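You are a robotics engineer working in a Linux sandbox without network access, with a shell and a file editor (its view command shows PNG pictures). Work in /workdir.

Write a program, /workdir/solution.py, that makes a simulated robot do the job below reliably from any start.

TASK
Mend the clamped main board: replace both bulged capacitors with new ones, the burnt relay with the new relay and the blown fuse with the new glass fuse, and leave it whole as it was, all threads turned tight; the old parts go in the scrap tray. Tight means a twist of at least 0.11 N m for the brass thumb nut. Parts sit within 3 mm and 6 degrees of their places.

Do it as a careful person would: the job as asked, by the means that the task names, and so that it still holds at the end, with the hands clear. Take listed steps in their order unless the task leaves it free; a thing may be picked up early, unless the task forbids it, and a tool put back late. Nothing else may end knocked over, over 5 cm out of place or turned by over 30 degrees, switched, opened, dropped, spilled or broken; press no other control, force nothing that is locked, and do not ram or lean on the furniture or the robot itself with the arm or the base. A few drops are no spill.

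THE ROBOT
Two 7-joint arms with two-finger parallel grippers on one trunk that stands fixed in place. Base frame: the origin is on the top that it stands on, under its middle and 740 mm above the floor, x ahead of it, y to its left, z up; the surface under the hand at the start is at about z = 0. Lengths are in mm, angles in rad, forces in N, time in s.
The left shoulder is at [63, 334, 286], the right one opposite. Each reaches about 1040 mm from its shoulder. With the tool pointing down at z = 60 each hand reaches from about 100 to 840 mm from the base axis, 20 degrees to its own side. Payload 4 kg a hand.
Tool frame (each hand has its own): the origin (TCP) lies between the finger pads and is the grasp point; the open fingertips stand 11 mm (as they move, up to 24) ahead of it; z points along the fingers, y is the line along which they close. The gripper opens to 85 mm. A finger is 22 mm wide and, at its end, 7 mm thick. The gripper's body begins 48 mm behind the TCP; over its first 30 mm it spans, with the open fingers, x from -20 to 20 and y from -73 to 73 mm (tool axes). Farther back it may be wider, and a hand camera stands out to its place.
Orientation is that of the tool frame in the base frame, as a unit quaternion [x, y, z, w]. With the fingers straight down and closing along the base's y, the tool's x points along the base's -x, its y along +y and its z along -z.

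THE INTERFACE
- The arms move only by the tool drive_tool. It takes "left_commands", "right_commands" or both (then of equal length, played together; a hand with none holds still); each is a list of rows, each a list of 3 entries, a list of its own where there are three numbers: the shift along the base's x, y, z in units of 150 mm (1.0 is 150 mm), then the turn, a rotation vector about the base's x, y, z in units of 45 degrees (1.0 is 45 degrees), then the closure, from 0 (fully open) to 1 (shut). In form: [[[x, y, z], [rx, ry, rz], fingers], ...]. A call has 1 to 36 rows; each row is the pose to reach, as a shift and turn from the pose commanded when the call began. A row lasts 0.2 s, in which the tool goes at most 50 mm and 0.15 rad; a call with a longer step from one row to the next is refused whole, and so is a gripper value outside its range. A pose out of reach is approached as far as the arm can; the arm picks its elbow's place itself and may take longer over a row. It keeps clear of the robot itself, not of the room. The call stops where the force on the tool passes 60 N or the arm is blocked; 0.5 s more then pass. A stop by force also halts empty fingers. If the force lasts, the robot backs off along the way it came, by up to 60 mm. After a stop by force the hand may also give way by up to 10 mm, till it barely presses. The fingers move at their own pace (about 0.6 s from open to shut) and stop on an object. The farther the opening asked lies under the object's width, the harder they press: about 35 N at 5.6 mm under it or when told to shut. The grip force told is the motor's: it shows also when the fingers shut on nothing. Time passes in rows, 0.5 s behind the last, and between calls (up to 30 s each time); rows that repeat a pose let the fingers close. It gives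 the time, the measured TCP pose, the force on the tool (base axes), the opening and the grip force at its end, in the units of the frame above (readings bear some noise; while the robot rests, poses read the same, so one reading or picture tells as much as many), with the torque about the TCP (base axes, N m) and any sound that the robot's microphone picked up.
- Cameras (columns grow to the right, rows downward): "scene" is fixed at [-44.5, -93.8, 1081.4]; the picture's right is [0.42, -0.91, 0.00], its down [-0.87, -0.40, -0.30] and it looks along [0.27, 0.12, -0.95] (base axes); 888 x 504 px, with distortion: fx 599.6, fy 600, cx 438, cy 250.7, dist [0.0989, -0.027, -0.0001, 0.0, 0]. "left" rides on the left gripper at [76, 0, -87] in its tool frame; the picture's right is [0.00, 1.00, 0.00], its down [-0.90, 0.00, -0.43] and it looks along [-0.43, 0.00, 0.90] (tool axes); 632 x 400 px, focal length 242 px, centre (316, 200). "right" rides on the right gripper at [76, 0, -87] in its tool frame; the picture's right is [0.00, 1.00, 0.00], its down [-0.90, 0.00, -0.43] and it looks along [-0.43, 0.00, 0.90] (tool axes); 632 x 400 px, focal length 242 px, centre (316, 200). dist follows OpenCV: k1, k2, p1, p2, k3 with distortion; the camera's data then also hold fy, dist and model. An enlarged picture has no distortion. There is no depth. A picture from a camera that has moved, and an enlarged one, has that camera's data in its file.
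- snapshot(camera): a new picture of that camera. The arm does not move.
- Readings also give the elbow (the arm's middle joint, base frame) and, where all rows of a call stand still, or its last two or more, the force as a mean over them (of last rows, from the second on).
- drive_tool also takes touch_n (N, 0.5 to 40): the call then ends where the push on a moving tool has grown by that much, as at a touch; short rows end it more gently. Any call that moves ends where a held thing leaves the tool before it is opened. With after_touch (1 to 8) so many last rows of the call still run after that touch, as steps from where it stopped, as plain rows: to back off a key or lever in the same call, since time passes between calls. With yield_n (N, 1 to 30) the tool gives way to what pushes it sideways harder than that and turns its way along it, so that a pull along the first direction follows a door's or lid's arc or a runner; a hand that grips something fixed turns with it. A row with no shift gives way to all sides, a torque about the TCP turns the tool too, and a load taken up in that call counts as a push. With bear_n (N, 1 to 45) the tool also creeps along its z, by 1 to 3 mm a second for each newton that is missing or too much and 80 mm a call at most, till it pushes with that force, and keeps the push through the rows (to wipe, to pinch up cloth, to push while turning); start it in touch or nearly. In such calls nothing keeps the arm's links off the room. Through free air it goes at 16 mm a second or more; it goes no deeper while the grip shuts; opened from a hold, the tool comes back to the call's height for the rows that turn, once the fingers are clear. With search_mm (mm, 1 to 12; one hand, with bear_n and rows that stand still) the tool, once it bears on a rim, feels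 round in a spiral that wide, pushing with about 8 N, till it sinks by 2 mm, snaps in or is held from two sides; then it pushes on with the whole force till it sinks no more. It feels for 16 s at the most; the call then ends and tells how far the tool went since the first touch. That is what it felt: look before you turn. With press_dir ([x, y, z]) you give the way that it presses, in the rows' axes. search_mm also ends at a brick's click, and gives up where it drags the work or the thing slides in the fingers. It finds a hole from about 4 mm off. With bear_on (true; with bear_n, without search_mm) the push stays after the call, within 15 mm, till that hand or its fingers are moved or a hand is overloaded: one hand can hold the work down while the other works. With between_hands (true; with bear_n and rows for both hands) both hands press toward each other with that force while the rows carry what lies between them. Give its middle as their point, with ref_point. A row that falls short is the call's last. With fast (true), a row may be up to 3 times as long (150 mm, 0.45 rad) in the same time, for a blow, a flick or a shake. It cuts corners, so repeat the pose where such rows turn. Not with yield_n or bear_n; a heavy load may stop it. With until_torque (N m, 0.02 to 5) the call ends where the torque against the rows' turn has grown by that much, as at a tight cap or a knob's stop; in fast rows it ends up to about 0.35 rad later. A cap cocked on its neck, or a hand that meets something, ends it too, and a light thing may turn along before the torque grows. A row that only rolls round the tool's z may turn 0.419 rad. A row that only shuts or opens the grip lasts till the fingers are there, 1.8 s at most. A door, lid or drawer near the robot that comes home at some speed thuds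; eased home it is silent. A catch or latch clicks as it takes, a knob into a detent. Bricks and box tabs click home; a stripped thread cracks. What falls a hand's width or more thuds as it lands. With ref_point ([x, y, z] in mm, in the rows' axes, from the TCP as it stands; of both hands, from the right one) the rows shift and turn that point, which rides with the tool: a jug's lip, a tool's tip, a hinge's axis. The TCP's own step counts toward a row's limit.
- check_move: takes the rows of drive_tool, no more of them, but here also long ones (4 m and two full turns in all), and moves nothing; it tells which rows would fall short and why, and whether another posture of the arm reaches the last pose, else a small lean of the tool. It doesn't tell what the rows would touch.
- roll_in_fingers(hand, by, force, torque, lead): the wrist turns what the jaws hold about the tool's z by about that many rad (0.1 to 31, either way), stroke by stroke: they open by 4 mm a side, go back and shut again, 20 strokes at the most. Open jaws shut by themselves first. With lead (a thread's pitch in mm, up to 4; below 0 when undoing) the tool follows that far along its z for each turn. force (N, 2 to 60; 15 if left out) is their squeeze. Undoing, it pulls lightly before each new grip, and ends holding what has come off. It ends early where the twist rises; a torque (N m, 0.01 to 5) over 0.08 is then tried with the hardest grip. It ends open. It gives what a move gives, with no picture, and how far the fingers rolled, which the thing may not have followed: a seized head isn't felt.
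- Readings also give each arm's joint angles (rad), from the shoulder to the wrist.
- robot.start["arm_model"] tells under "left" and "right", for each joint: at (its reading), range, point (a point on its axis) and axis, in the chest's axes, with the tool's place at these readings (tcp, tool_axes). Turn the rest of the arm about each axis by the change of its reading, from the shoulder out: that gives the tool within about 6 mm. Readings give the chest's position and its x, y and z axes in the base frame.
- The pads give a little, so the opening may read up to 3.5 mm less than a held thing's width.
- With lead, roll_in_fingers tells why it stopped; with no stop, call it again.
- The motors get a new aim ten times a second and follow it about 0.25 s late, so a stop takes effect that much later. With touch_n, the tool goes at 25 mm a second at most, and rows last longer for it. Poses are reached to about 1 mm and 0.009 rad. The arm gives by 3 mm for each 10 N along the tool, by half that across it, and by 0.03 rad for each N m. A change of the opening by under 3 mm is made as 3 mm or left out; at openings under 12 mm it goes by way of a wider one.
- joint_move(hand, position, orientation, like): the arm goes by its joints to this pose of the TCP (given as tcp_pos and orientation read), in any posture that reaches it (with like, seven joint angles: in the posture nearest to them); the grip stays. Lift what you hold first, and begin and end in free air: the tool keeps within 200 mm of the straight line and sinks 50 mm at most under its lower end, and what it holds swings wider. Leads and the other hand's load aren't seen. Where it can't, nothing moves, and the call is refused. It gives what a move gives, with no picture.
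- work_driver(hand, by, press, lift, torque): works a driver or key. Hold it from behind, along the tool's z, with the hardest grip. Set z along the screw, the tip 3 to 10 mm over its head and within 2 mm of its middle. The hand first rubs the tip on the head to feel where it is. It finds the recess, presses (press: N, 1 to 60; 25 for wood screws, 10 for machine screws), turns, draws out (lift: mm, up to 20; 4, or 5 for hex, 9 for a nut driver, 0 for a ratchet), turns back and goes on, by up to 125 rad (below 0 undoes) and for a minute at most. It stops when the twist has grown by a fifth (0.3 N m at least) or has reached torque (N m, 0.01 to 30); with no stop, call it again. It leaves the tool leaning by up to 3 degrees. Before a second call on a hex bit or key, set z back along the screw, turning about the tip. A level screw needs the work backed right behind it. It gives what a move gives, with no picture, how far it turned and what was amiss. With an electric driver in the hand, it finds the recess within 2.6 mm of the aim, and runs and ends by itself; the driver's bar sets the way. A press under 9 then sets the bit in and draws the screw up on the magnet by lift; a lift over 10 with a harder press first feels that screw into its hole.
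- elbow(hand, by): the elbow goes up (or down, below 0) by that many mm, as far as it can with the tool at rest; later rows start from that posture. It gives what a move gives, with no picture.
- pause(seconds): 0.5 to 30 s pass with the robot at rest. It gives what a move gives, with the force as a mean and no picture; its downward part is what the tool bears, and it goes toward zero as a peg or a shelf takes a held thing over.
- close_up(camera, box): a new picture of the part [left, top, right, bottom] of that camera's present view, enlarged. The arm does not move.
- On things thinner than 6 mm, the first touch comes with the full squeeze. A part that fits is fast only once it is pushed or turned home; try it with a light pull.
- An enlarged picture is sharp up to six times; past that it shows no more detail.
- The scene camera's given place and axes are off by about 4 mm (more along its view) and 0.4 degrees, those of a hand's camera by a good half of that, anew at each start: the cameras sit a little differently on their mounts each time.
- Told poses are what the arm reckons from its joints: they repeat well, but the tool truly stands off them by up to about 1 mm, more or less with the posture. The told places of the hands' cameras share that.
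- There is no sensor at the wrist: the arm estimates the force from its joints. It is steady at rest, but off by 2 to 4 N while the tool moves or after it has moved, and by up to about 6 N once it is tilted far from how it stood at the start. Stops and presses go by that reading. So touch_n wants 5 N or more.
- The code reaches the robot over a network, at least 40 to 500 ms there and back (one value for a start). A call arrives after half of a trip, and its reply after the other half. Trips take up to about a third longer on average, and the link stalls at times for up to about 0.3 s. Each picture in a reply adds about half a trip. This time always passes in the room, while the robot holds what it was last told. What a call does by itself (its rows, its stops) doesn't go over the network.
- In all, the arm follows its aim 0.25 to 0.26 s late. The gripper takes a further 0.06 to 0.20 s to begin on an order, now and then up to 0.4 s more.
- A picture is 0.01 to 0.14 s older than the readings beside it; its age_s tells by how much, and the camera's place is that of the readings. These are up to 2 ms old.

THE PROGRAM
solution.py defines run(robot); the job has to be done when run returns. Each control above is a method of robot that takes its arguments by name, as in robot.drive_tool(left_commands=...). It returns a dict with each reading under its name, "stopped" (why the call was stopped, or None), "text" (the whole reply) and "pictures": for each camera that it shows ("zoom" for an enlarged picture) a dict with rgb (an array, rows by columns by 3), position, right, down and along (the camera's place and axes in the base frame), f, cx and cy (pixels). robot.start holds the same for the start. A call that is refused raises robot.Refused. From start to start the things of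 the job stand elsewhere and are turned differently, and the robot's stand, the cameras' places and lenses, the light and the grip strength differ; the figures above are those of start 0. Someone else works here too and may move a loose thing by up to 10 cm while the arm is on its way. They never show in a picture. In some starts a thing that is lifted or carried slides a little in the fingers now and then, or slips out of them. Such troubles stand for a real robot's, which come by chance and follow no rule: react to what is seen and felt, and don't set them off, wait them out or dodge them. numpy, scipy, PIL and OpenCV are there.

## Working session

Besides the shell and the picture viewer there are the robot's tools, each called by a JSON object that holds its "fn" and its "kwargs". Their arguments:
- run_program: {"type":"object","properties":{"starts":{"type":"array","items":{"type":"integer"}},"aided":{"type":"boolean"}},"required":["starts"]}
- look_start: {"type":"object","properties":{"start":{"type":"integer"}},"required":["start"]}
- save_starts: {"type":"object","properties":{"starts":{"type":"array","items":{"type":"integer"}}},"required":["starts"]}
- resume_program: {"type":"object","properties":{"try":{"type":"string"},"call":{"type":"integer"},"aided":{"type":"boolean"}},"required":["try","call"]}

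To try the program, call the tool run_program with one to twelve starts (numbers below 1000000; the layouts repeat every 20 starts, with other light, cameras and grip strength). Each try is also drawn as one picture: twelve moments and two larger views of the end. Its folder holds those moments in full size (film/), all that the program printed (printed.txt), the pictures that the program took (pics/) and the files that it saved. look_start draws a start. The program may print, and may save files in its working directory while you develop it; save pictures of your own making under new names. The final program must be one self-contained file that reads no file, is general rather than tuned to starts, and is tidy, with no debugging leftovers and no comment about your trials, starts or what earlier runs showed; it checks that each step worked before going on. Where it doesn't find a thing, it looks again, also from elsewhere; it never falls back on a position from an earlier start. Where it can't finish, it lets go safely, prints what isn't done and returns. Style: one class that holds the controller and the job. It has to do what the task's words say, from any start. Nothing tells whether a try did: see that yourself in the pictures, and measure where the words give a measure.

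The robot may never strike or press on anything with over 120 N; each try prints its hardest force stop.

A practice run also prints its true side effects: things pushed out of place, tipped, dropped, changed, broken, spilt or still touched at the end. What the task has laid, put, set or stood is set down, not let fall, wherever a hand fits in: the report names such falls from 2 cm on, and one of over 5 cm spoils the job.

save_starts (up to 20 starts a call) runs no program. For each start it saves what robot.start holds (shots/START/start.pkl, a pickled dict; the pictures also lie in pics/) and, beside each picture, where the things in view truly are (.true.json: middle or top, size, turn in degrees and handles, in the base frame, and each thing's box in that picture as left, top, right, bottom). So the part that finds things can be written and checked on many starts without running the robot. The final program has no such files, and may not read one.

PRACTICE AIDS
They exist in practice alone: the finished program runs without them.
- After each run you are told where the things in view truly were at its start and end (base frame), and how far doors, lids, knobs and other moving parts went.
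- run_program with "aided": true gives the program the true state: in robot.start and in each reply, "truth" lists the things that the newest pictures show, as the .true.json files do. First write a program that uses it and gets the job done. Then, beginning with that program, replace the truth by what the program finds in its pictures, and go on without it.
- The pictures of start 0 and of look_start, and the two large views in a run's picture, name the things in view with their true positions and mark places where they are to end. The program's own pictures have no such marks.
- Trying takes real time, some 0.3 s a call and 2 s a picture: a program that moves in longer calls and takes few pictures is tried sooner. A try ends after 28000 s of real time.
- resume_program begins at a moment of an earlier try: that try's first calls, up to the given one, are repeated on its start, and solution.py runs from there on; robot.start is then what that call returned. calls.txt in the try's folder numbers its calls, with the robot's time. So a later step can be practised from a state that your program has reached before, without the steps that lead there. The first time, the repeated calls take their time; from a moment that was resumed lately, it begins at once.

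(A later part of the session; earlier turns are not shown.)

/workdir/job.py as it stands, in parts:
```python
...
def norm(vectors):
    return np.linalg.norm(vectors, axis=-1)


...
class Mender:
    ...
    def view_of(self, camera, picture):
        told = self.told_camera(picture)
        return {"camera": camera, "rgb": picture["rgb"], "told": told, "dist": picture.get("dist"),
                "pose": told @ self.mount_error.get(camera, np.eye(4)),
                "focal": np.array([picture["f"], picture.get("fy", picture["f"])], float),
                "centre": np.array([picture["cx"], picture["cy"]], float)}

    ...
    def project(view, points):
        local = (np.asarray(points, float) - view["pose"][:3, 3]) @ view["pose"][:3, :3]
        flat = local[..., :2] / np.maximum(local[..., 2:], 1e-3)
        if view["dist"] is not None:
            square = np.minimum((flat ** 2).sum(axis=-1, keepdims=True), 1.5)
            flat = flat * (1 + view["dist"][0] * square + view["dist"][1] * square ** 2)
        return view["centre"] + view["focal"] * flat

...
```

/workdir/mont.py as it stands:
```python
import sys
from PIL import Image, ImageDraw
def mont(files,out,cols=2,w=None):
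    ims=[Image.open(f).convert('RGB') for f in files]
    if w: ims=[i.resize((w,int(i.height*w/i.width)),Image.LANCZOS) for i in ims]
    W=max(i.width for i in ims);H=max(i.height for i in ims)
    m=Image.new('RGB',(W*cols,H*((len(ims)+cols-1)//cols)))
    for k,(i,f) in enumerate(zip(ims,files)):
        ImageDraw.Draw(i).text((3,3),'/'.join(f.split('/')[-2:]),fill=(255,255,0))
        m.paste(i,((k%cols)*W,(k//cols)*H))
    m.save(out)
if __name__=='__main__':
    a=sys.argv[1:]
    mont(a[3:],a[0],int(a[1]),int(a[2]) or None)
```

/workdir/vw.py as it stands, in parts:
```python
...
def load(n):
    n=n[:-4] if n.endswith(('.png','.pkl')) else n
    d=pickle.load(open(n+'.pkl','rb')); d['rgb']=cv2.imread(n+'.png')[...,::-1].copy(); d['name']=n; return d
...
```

View /workdir/v/a.png

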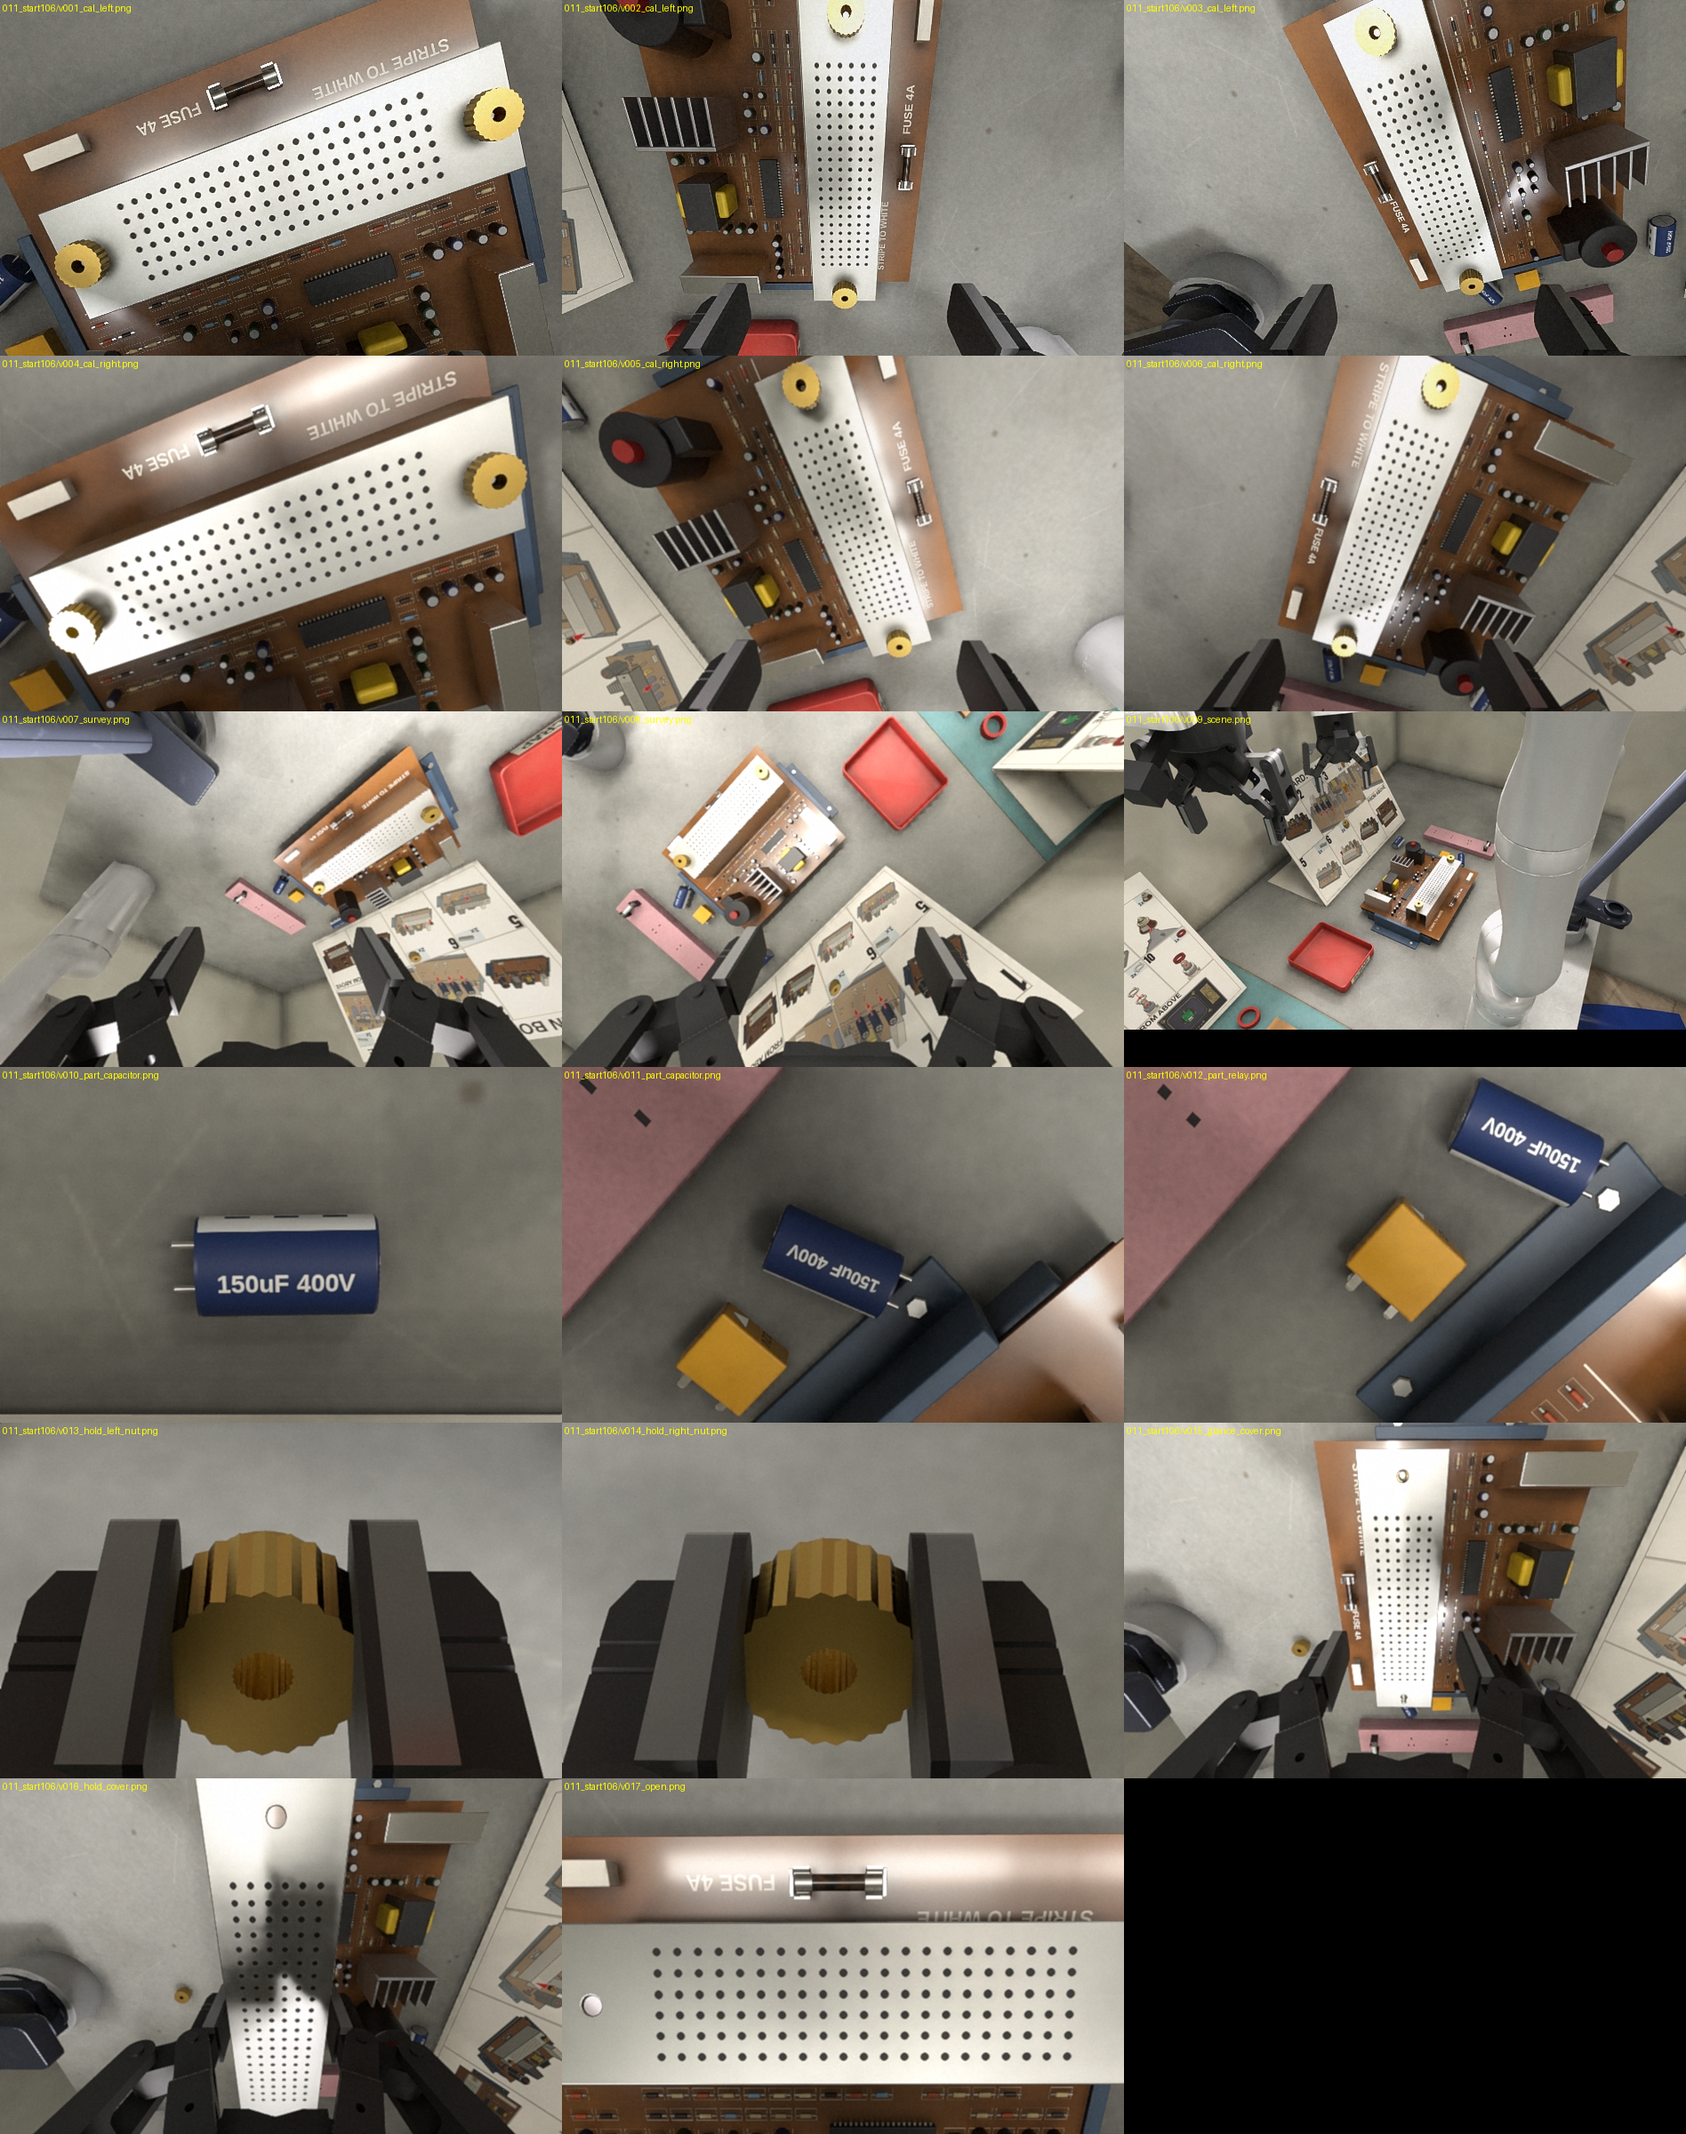

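```bash
cd /workdir && for r in 002 004 005 006 007 008 009; do echo $r; ls runs/${r}_start0/*.png runs/${r}_start0/pics/*.png 2>/dev/null | sed 's#.*/##' | tr '\n' ' '; echo; done
```

```text
002
board.png cap1.png cap2.png film.png foam.png fuse.png leaf_a.png leaf_b.png leaf_c.png leaf_d.png mast.png newfuse.png newfuse2.png nut.png 000_left.png 000_right.png 000_scene.png 001_right.png 002_zoom.png 003_zoom.png 004_zoom.png 005_zoom.png 007_right.png 008_zoom.png 009_zoom.png 010_zoom.png 013_right.png 014_zoom.png 015_zoom.png 016_zoom.png 017_zoom.png 019_right.png 020_zoom.png 021_zoom.png 022_zoom.png 023_scene.png 024_zoom.png r0.png r1.png r2.png r3.png relay.png relay2.png s1.png 
004
film.png n0.png n1.png n1z.png n2z.png 000_left.png 000_right.png 000_scene.png 002_right.png 004_right.png 006_zoom.png 009_zoom.png 010_scene.png s1.png 
005
c0.png c1.png c2.png film.png nutoff-59.png nutoff119.png o0.png o1.png o2.png o3.png 000_left.png 000_right.png 000_scene.png 066_zoom.png 135_zoom.png 145_right.png 148_right.png 151_right.png 158_right.png 159_zoom.png 161_zoom.png 162_zoom.png 163_scene.png s1.png 
006
a0.png a1.png a2.png a3.png film.png 164_scene.png 167_zoom.png 169_zoom.png 178_zoom.png 209_zoom.png 
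007
a3.png film.png 165_scene.png 219_zoom.png 
008
f0.png f1.png f2.png f3.png f_front.png f_side.png film.png 165_scene.png 167_right.png 168_zoom.png 170_right.png 171_zoom.png 174_zoom.png 176_zoom.png 184_zoom.png 195_zoom.png 207_zoom.png r2.png 
009
c0.png c1.png f0.png f1.png f2.png f3.png film.png n0.png n1.png 165_scene.png 169_zoom.png 171_zoom.png 178_zoom.png 179_right.png 190_zoom.png 191_right.png 200_right.png 202_right.png 203_right.png 213_zoom.png 215_zoom.png 216_right.png 221_right.png 
```

```bash
cd /workdir && python3 mont.py v/a.png 3 632 runs/005_start0/o[0-3].png runs/006_start0/a[0-3].png runs/008_start0/r2.png runs/008_start0/f[0-1].png runs/009_start0/c[01].png runs/009_start0/n[01].png
```

```text
(no output)
```

View /workdir/v/a.png

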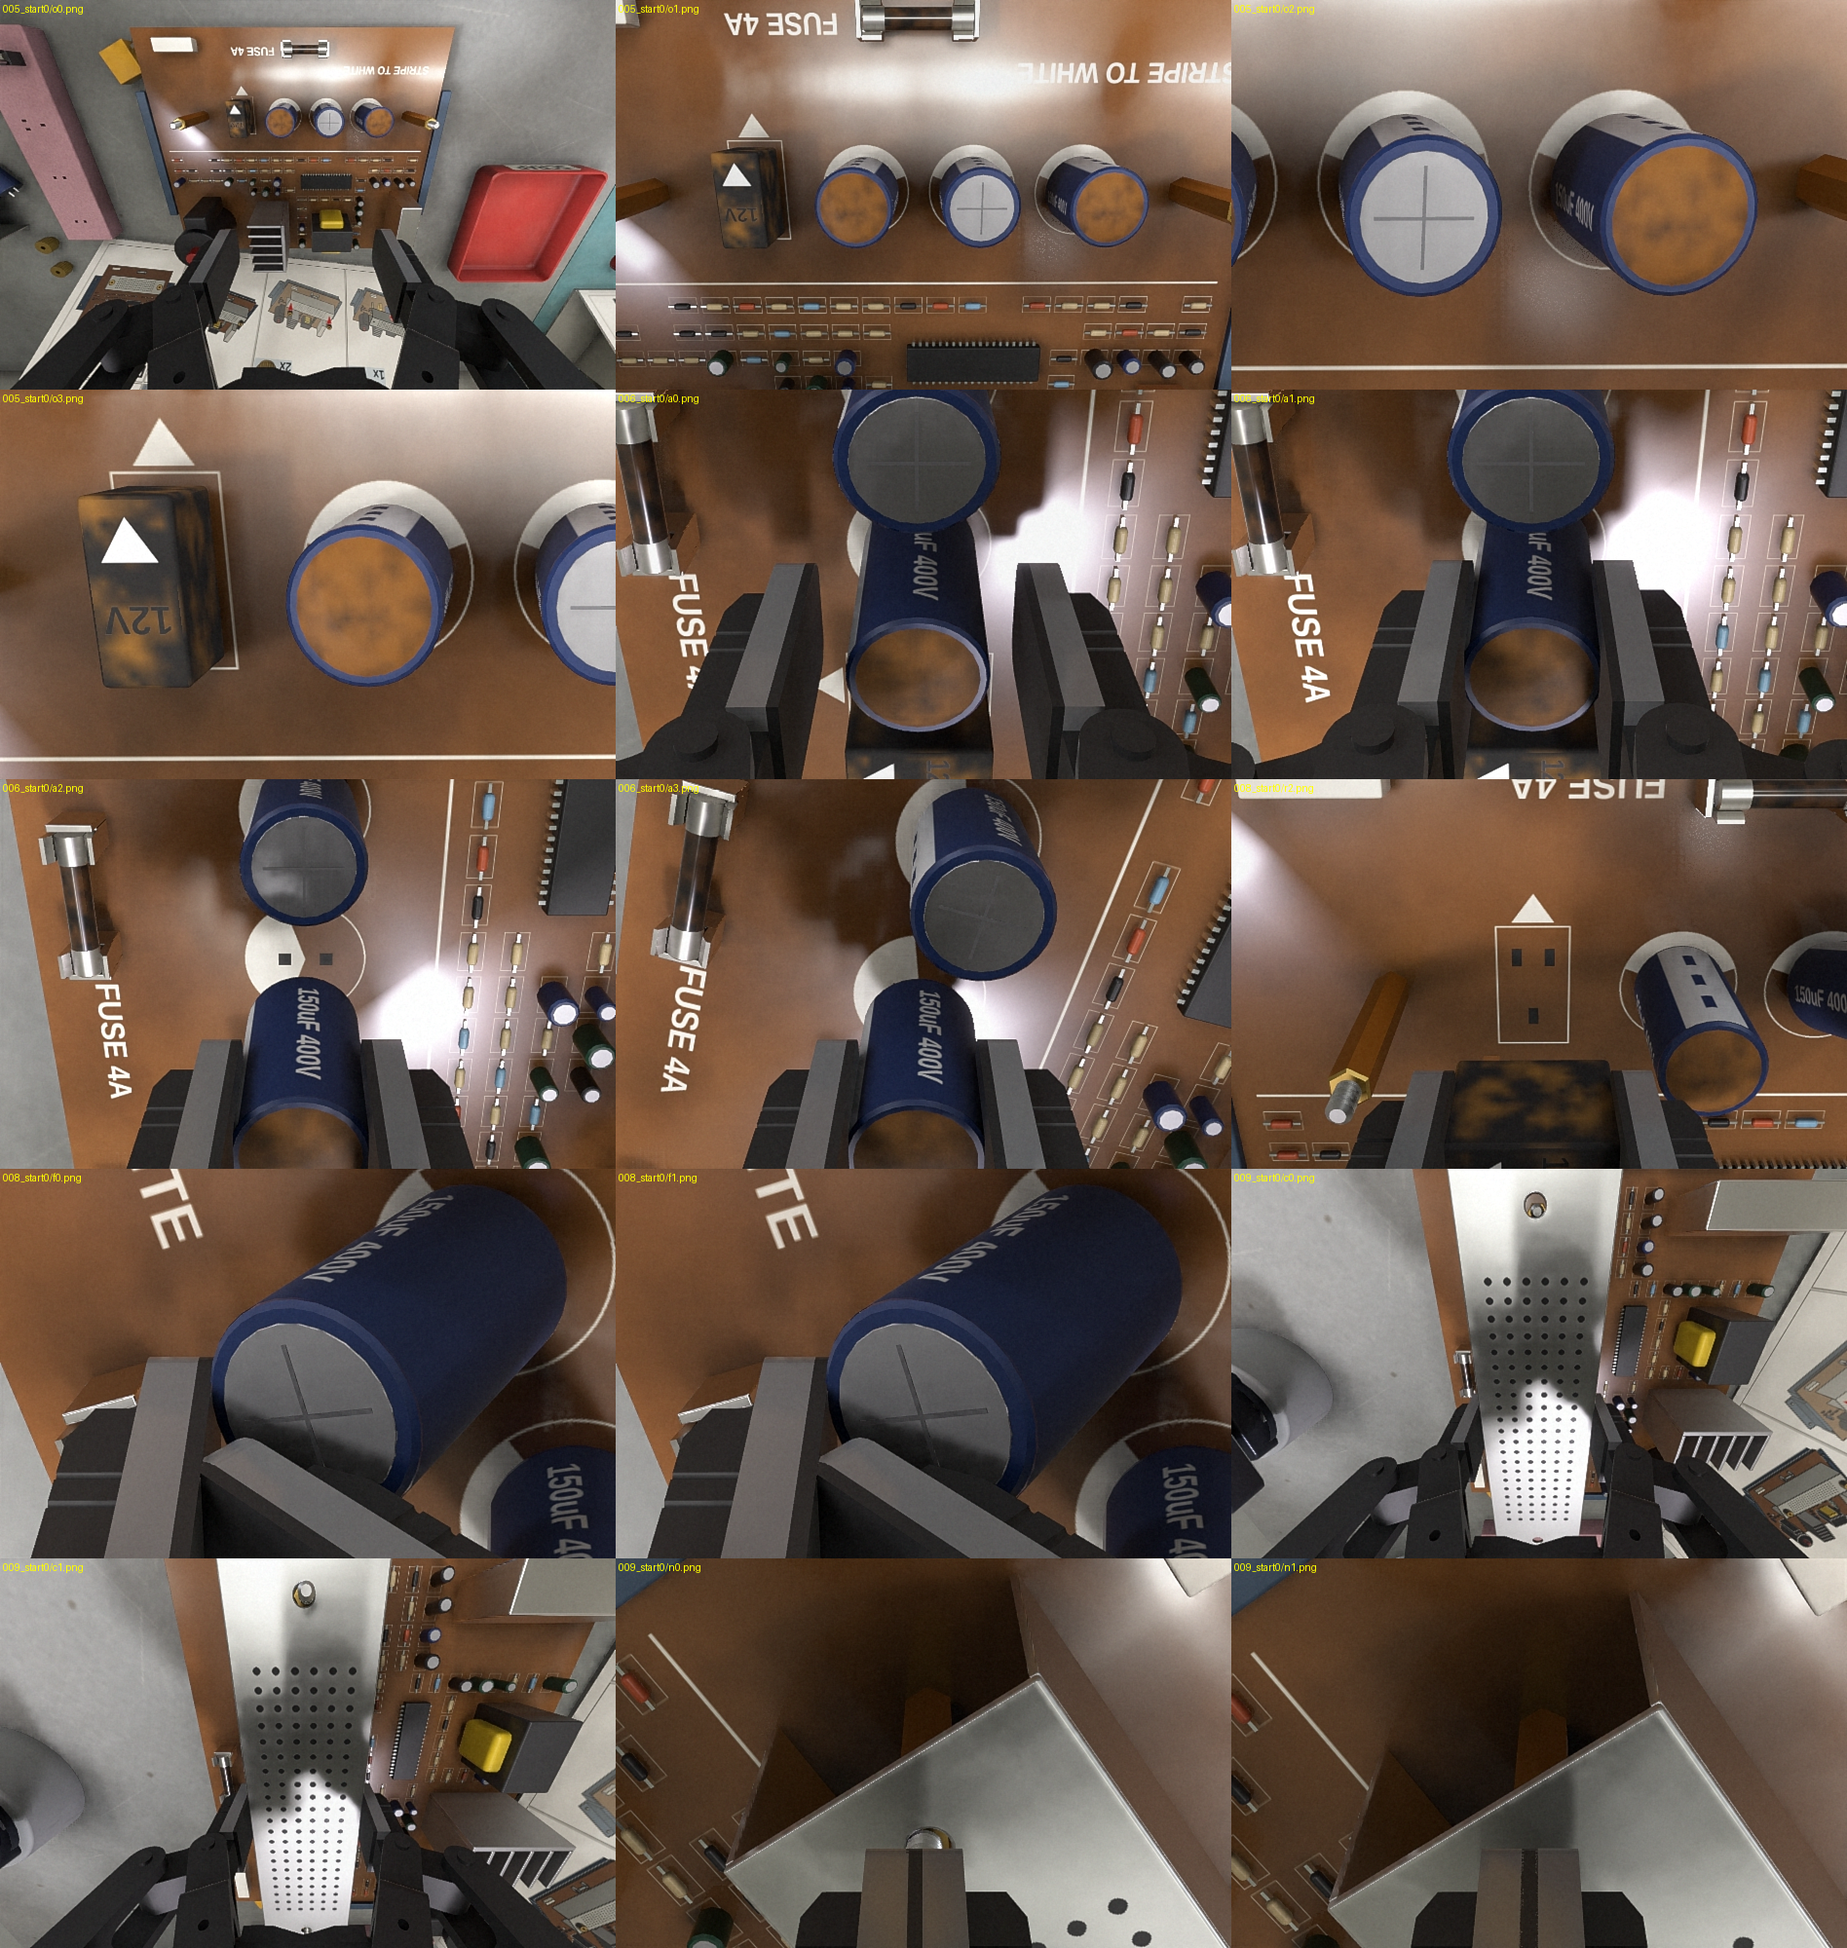

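```bash
cd /workdir
cat > c1.py <<'E'
import pickle,json,glob,numpy as np,cv2
from job import *
import matplotlib; matplotlib.use('Agg')
E
python3 -c "import matplotlib; print(matplotlib.__version__)"; python3 -c "
import cv2,PIL,scipy,numpy;print(cv2.__version__,PIL.__version__,scipy.__version__,numpy.__version__)"; ls shots/0/pics; python3 - <<'E'
import pickle
d=pickle.load(open('/workdir/shots/1/start.pkl','rb'))
print(d.keys()); print({k:v for k,v in d['pictures']['scene'].items() if k!='rgb'}); print({k:v for k,v in d['pictures']['left'].items() if k!='rgb'})
E
cat fake.py | head -80
```

```text
4.12.0 12.3.0 1.16.1 2.3.5
000_left.json
000_left.png
000_left.true.json
000_right.json
000_right.png
000_right.true.json
000_scene.json
000_scene.png
000_scene.true.json
dict_keys(['stopped', 'text', 't', 'left_tcp_pos', 'left_orientation', 'left_wrist_force', 'left_wrist_torque', 'left_opening', 'left_gripper_force', 'left_joint angles', 'left_elbow', 'right_tcp_pos', 'right_orientation', 'right_wrist_force', 'right_wrist_torque', 'right_opening', 'right_gripper_force', 'right_joint angles', 'right_elbow', 'chest position', 'chest axes', 'pictures', 'arm_model'])
{'position': array([-71.4, 184.6, 998.4]), 'right': array([-0.1823, -0.9832,  0.    ]), 'down': array([-0.9157,  0.1698, -0.3643]), 'along': array([ 0.3582, -0.0664, -0.9313]), 'f': 661.1, 'cx': 438.0, 'cy': 250.7, 'fy': 661.4, 'dist': array([ 0.0989, -0.027 , -0.0001,  0.    ,  0.    ]), 'model': 'radial', 'age_s': 0.016}
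{'position': array([381.4, 446.2, 439.6]), 'right': array([-5.0e-04,  1.0e+00,  1.8e-03]), 'down': array([ 9.025e-01, -3.000e-04,  4.306e-01]), 'along': array([ 0.4306,  0.0018, -0.9025]), 'f': 242.4, 'cx': 316.0, 'cy': 200.0, 'age_s': 0.018}
"""offline kinematic stand-in for checking the planner"""
import pickle,json,sys,time,numpy as np,importlib
import job; from job import *
def truth(s):
    out={}
    for c in ['scene','left','right']:
        for t in json.load(open(f'shots/{s}/pics/000_{c}.true.json'))['things']:
            out[(t['name'],tuple(t.get('centre',t.get('top'))))]=t
    if s==12:
        for t in truth(32): out[(t['name'],tuple(t.get('centre',t.get('top'))))]=t
    return list(out.values())
class Fake:
    class Refused(Exception): pass
    def __init__(f,s):
        f.start=pickle.load(open(f'shots/{s}/start.pkl','rb')); f.q={h:np.array(f.start[h+'_joint angles']) for h in OTHER}; f.op={h:85. for h in OTHER}; f.t=0; f.want=0; f.n=0; f.low=[]
    def reply(f):
        r={'stopped':None,'text':'heard: snap','t':f.t}; f.n+=1
        for h in OTHER:
            T=f.m.forward(h,f.q[h][None])[0][0]
            r.update({h+'_tcp_pos':T[:3,3].tolist(),h+'_orientation':Rotation.from_matrix(T[:3,:3]).as_quat().tolist(),h+'_joint angles':f.q[h].tolist(),h+'_opening':f.op[h],h+'_wrist_force':[0,0,0]})
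        return r
    def joint_move(f,hand,position,orientation,like):
        f.t+=0.8+np.abs(f.q[hand]-like).max()/.35; f.q[hand]=np.array(like); return f.reply()
    def drive_tool(f,left_commands=None,right_commands=None,**kw):
        h=LEFT if left_commands else RIGHT; rows=left_commands or right_commands
        T=f.m.forward(h,f.q[h][None])[0][0]
        for d,r,c in rows:
            G=pose(T[:3,3]+np.array(d)*150,Rotation.from_rotvec(np.array(r)*np.pi/4).as_matrix()@T[:3,:3])
            q,e=f.m.converge(h,f.q[h][None],G[None],4); f.q[h]=q[0]
            if e[0]<0.03: print('   !! poor ease',h,e,q.round(2))
        w=85*(1-c); f.op[h]=w if w>0 else (f.op[h] if f.m.held[h] else f.want); f.t+=.2*len(rows)+.7
        return f.reply()
def leaflet_solid(c,yaw):
    F=shift(c[0],c[1])@turn('z',yaw+90)@shift(x=-96.5)
    return [solid(F@turn('y',27),0,8,-210,210,0,298),solid(F,60,193,-210,210,0,110)]
class Sim(Mender):
    def close_on(s,hand,name,frame,width): s.robot.want=width-1.5; return super().close_on(hand,name,frame,width)
    def glance(s,hand,name): return True
    def measure_hold(s,hand): pass
    def sight_in_hand(s,looker,holder): return s.tool(holder)@s.held[holder][1]
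    def tray_spots(s,hand): return [(0,carry(s.tray,(x,y,4))) for x,y in ((-30,-15),(30,-15))]
    def setup(s,n,rng):
        tr=truth(n); g=lambda k:[t for t in tr if t['name']==k]
        c=g('shield cover')[0]['centre']; s.furnish(shift(c[0],c[1])); B=s.board
        L=g('main board leaflet')[0]; s.solids['leaflet']=leaflet_solid(L['centre'],L['yaw'])
        s.tray=B@shift(130,250)
        s.solids['tray']=[solid(s.tray,*b) for b in [(-75,75,-60,60,0,4),(-75,-71,-60,60,0,28),(71,75,-60,60,0,28),(-75,75,-60,-56,0,28),(-75,75,56,60,0,28)]]
        s.solids['foam']=[solid(B,-69,148,-289,-236,0,20)]
        s.things['new fuse']=B@shift(-46,-260,31)@turn('x',90)@shift(z=-16)
        s.news=[]
        for nm,t in list(zip(['first new capacitor','second new capacitor'],g('filter capacitor')))+[('new relay',t) for t in g('relay')]:
            h=BODIES[kind_of(nm)][3]
            a=t['yaw']+180
            s.things[nm]=shift(*t['centre'])@turn('z',a)@turn('y',90)@turn('z',90 if 'relay' in nm else rng.uniform(0,360))@shift(z=-h/2+3); s.news.append(nm)
def trial(n,seed=0):
    f=Fake(n); m=Sim(f); f.m=m; m.now.update(f.reply()); m.setup(n,np.random.default_rng(seed+n*100)); log=[]
    def step(tag,fn):
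        t0=time.time(); t=f.t
        try: fn(); log.append(f'{tag}:{f.t-t:.0f}/{time.time()-t0:.0f}')
        except RuntimeError as e: log.append(f'{tag}:FAIL({e})'); m.held={LEFT:None,RIGHT:None}
    def out(name):
        k=kind_of(name); m.take(RIGHT,name,lambda fr:m.top_grips(name,fr,TOP_GRIP[k]),2*BODIES[k][0]); m.scrap(RIGHT)
    def ins(name,seat):
        m.fetch(name); m.work_with(RIGHT); m.put(RIGHT,[(0,m.seats[seat])])
    step('n1',lambda:m.take_nut_off('left nut')); step('n2',lambda:m.take_nut_off('right nut')); step('cv',m.take_cover_off)
    for nm,seat in zip(['first new capacitor','second new capacitor','new relay'],['left capacitor','right capacitor','relay']):
        step('out',lambda:out(seat))
        if nm in m.things: step('in',lambda:ins(nm,seat))
    def fo():
        for h in (LEFT,RIGHT):
            if m.can_take(h,'fuse',m.fuse_grips(m.things['fuse']),15,['clips']): break
        log.append(h[0]); m.take(h,'fuse',m.fuse_grips,6.3,['clips']); m.scrap(h)
    def fi():
        for h in (LEFT,RIGHT):
            if m.can_take(h,'fuse',m.fuse_grips(m.seats['fuse']),15,['clips']) and m.can_take(h,'new fuse',m.fuse_grips(m.things['new fuse']),15): break
        log.append(h[0]); m.take(h,'new fuse',m.fuse_grips,6.3); S=m.seats['fuse']; c=shift(*middle_of('fuse',S))
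        F=m.tool(h)@m.held[h][1]; F=shift(*(middle_of('fuse',S)-middle_of('fuse',F)))@F
        m.put(h,[(0,c@turn('z',a)@inverse(c)@F) for a in (0,180)],['clips'])
    step('fo',fo); step('fi',fi)
    print(n,f'T={f.t:.0f} calls={f.n}',' '.join(log),flush=True)Traceback (most recent call last):
  File "<string>", line 1, in <module>
    import matplotlib; print(matplotlib.__version__)
    ^^^^^^^^^^^^^^^^^
ModuleNotFoundError: No module named 'matplotlib'
```

```bash
cd /workdir && cat > c1.py <<'E'
import pickle,json,glob,numpy as np,cv2,os
from job import *
np.set_printoptions(precision=2,suppress=True,linewidth=200)
def views(n):
    st=pickle.load(open(f'shots/{n}/start.pkl','rb'))
    class R: start=st
    m=Mender(R)
    return m,{c:m.view_of(c,st['pictures'][c]) for c in st['pictures']}
def tr(n,c): return json.load(open(f'shots/{n}/pics/000_{c}.true.json'))['things']
STARTS=sorted(int(x) for x in os.listdir('shots'))
if __name__=='__main__':
  S={}
  for n in STARTS:
    m,V=views(n); allt=[t for c in V for t in tr(n,c)]; cv=[t for t in allt if t['name']=='shield cover']
    C=np.array(cv[0]['centre'])*[1,1,0]
    for c,v in V.items():
        L=np.log(cv2.GaussianBlur(v['rgb'].astype(np.float32),(0,0),.8)+6); ch=L[...,[0,2]]-L[...,1:2]
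        ok=(L[...,1]>4)&(L.max(-1)<5.5)&(norm(ch)<.3); cast=np.median(ch[ok],0); S.setdefault('cast',[]).append([*cast,np.median(L[...,1])])
        names={t['name'] for t in tr(n,c) if 'box' in t}
        pts=[('pcb',C+(-48,-50,35.5),'shield cover'),('pcb',C+(-55,70,35.5),'shield cover'),('cover',C+(0,75,83),'shield cover'),('foam',C+(20,-250,20),'glass fuse'),('tray',C+(130,250,4),'scrap tray'),('bench',C+(0,220,0),'scrap tray'),('clamp',C+(40,133,8),'shield cover')]
        pts+=[(t['name'],np.array(t['centre'])+(0,0,3),t['name']) for t in tr(n,c) if t['name'] in('filter capacitor','relay','brass thumb nut')]
        for k,p,need in pts:
            u=m.project(v,p).round().astype(int)
            if need in names and 2<u[0]<L.shape[1]-2 and 2<u[1]<L.shape[0]-2:
                w=ch[u[1]-2:u[1]+3,u[0]-2:u[0]+3].reshape(-1,2)-cast; l=L[u[1]-2:u[1]+3,u[0]-2:u[0]+3,1].ravel()
                i=np.argsort(norm(w))[18]; S.setdefault(k,[]).append([*w[i],l[i]-np.median(L[...,1])])
  for k,a in S.items():
    a=np.array(a); hue=np.degrees(np.arctan2(a[:,1],a[:,0])); q=[2,10,50,90,98]
    print(f'{k:18s}',len(a),'r',np.percentile(a[:,0],q),'b',np.percentile(a[:,1],q),'l',np.percentile(a[:,2],q)); print(' '*20,'hue',np.percentile(hue,q),'sat',np.percentile(norm(a[:,:2]),q))
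E
python3 c1.py
```

```text
cast               120 r [-0.05 -0.03  0.01  0.04  0.08] b [-0.11 -0.1  -0.04 -0.    0.02] l [4.43 4.59 4.75 4.91 4.98]
                     hue [-165.27 -136.63  -72.95  -36.74  156.31] sat [0.01 0.02 0.05 0.1  0.13]
pcb                114 r [0.01 0.09 0.27 0.36 0.4 ] b [-0.42 -0.37 -0.19  0.03  0.07] l [-0.36 -0.22  0.05  0.58  0.82]
                     hue [-46.99 -44.86 -35.79  22.14  71.82] sat [0.06 0.1  0.33 0.51 0.58]
cover              75 r [-0.06 -0.04 -0.    0.05  0.13] b [-0.46 -0.13  0.02  0.07  0.09] l [0.12 0.3  0.69 0.86 1.06]
                     hue [-153.01  -84.26   79.19  124.57  134.29] sat [0.01 0.01 0.04 0.14 0.48]
foam               54 r [0.24 0.25 0.27 0.28 0.28] b [0.04 0.05 0.08 0.09 0.1 ] l [-0.17 -0.1   0.03  0.24  0.26]
                     hue [ 8.4  11.18 16.86 19.64 20.73] sat [0.25 0.26 0.28 0.29 0.29]
tray               98 r [-0.02  0.65  0.84  0.93  0.98] b [-0.07 -0.05 -0.02  0.01  0.05] l [-0.63 -0.5  -0.24 -0.07  0.22]
                     hue [ -4.18  -2.97  -1.18   1.06 114.66] sat [0.05 0.65 0.84 0.94 0.98]
bench              73 r [-0.04 -0.01  0.    0.01  0.02] b [0.   0.01 0.03 0.04 0.05] l [0.04 0.15 0.39 0.61 0.84]
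                     hue [ 10.84  44.24  87.61 104.46 134.51] sat [0.01 0.01 0.03 0.04 0.06]
clamp              100 r [-0.19 -0.16 -0.12  0.01  0.26] b [-0.15  0.01  0.19  0.22  0.25] l [-0.71 -0.54 -0.18  0.28  0.83]
                     hue [-34.28  68.89 121.92 127.34 131.34] sat [0.04 0.16 0.23 0.29 0.33]
filter capacitor   126 r [-0.26 -0.23 -0.17 -0.09  0.  ] b [0.09 0.26 0.42 0.5  0.54] l [-1.09 -0.94 -0.65 -0.18  0.42]
                     hue [ 88.27 107.53 111.88 115.41 119.11] sat [0.1  0.28 0.46 0.55 0.59]
relay              71 r [0.11 0.17 0.28 0.31 0.32] b [-1.22 -1.16 -0.9  -0.55 -0.3 ] l [-0.28 -0.02  0.27  0.59  0.73]
                     hue [-78.84 -76.19 -73.33 -67.33 -60.1 ] sat [0.36 0.58 0.95 1.19 1.25]
brass thumb nut    139 r [-0.03 -0.01  0.09  0.18  0.21] b [-0.64 -0.55 -0.4  -0.02  0.06] l [-0.46 -0.05  0.42  0.78  0.89]
                     hue [-97.13 -85.7  -72.62 -18.16 119.06] sat [0.03 0.06 0.41 0.58 0.67]
```

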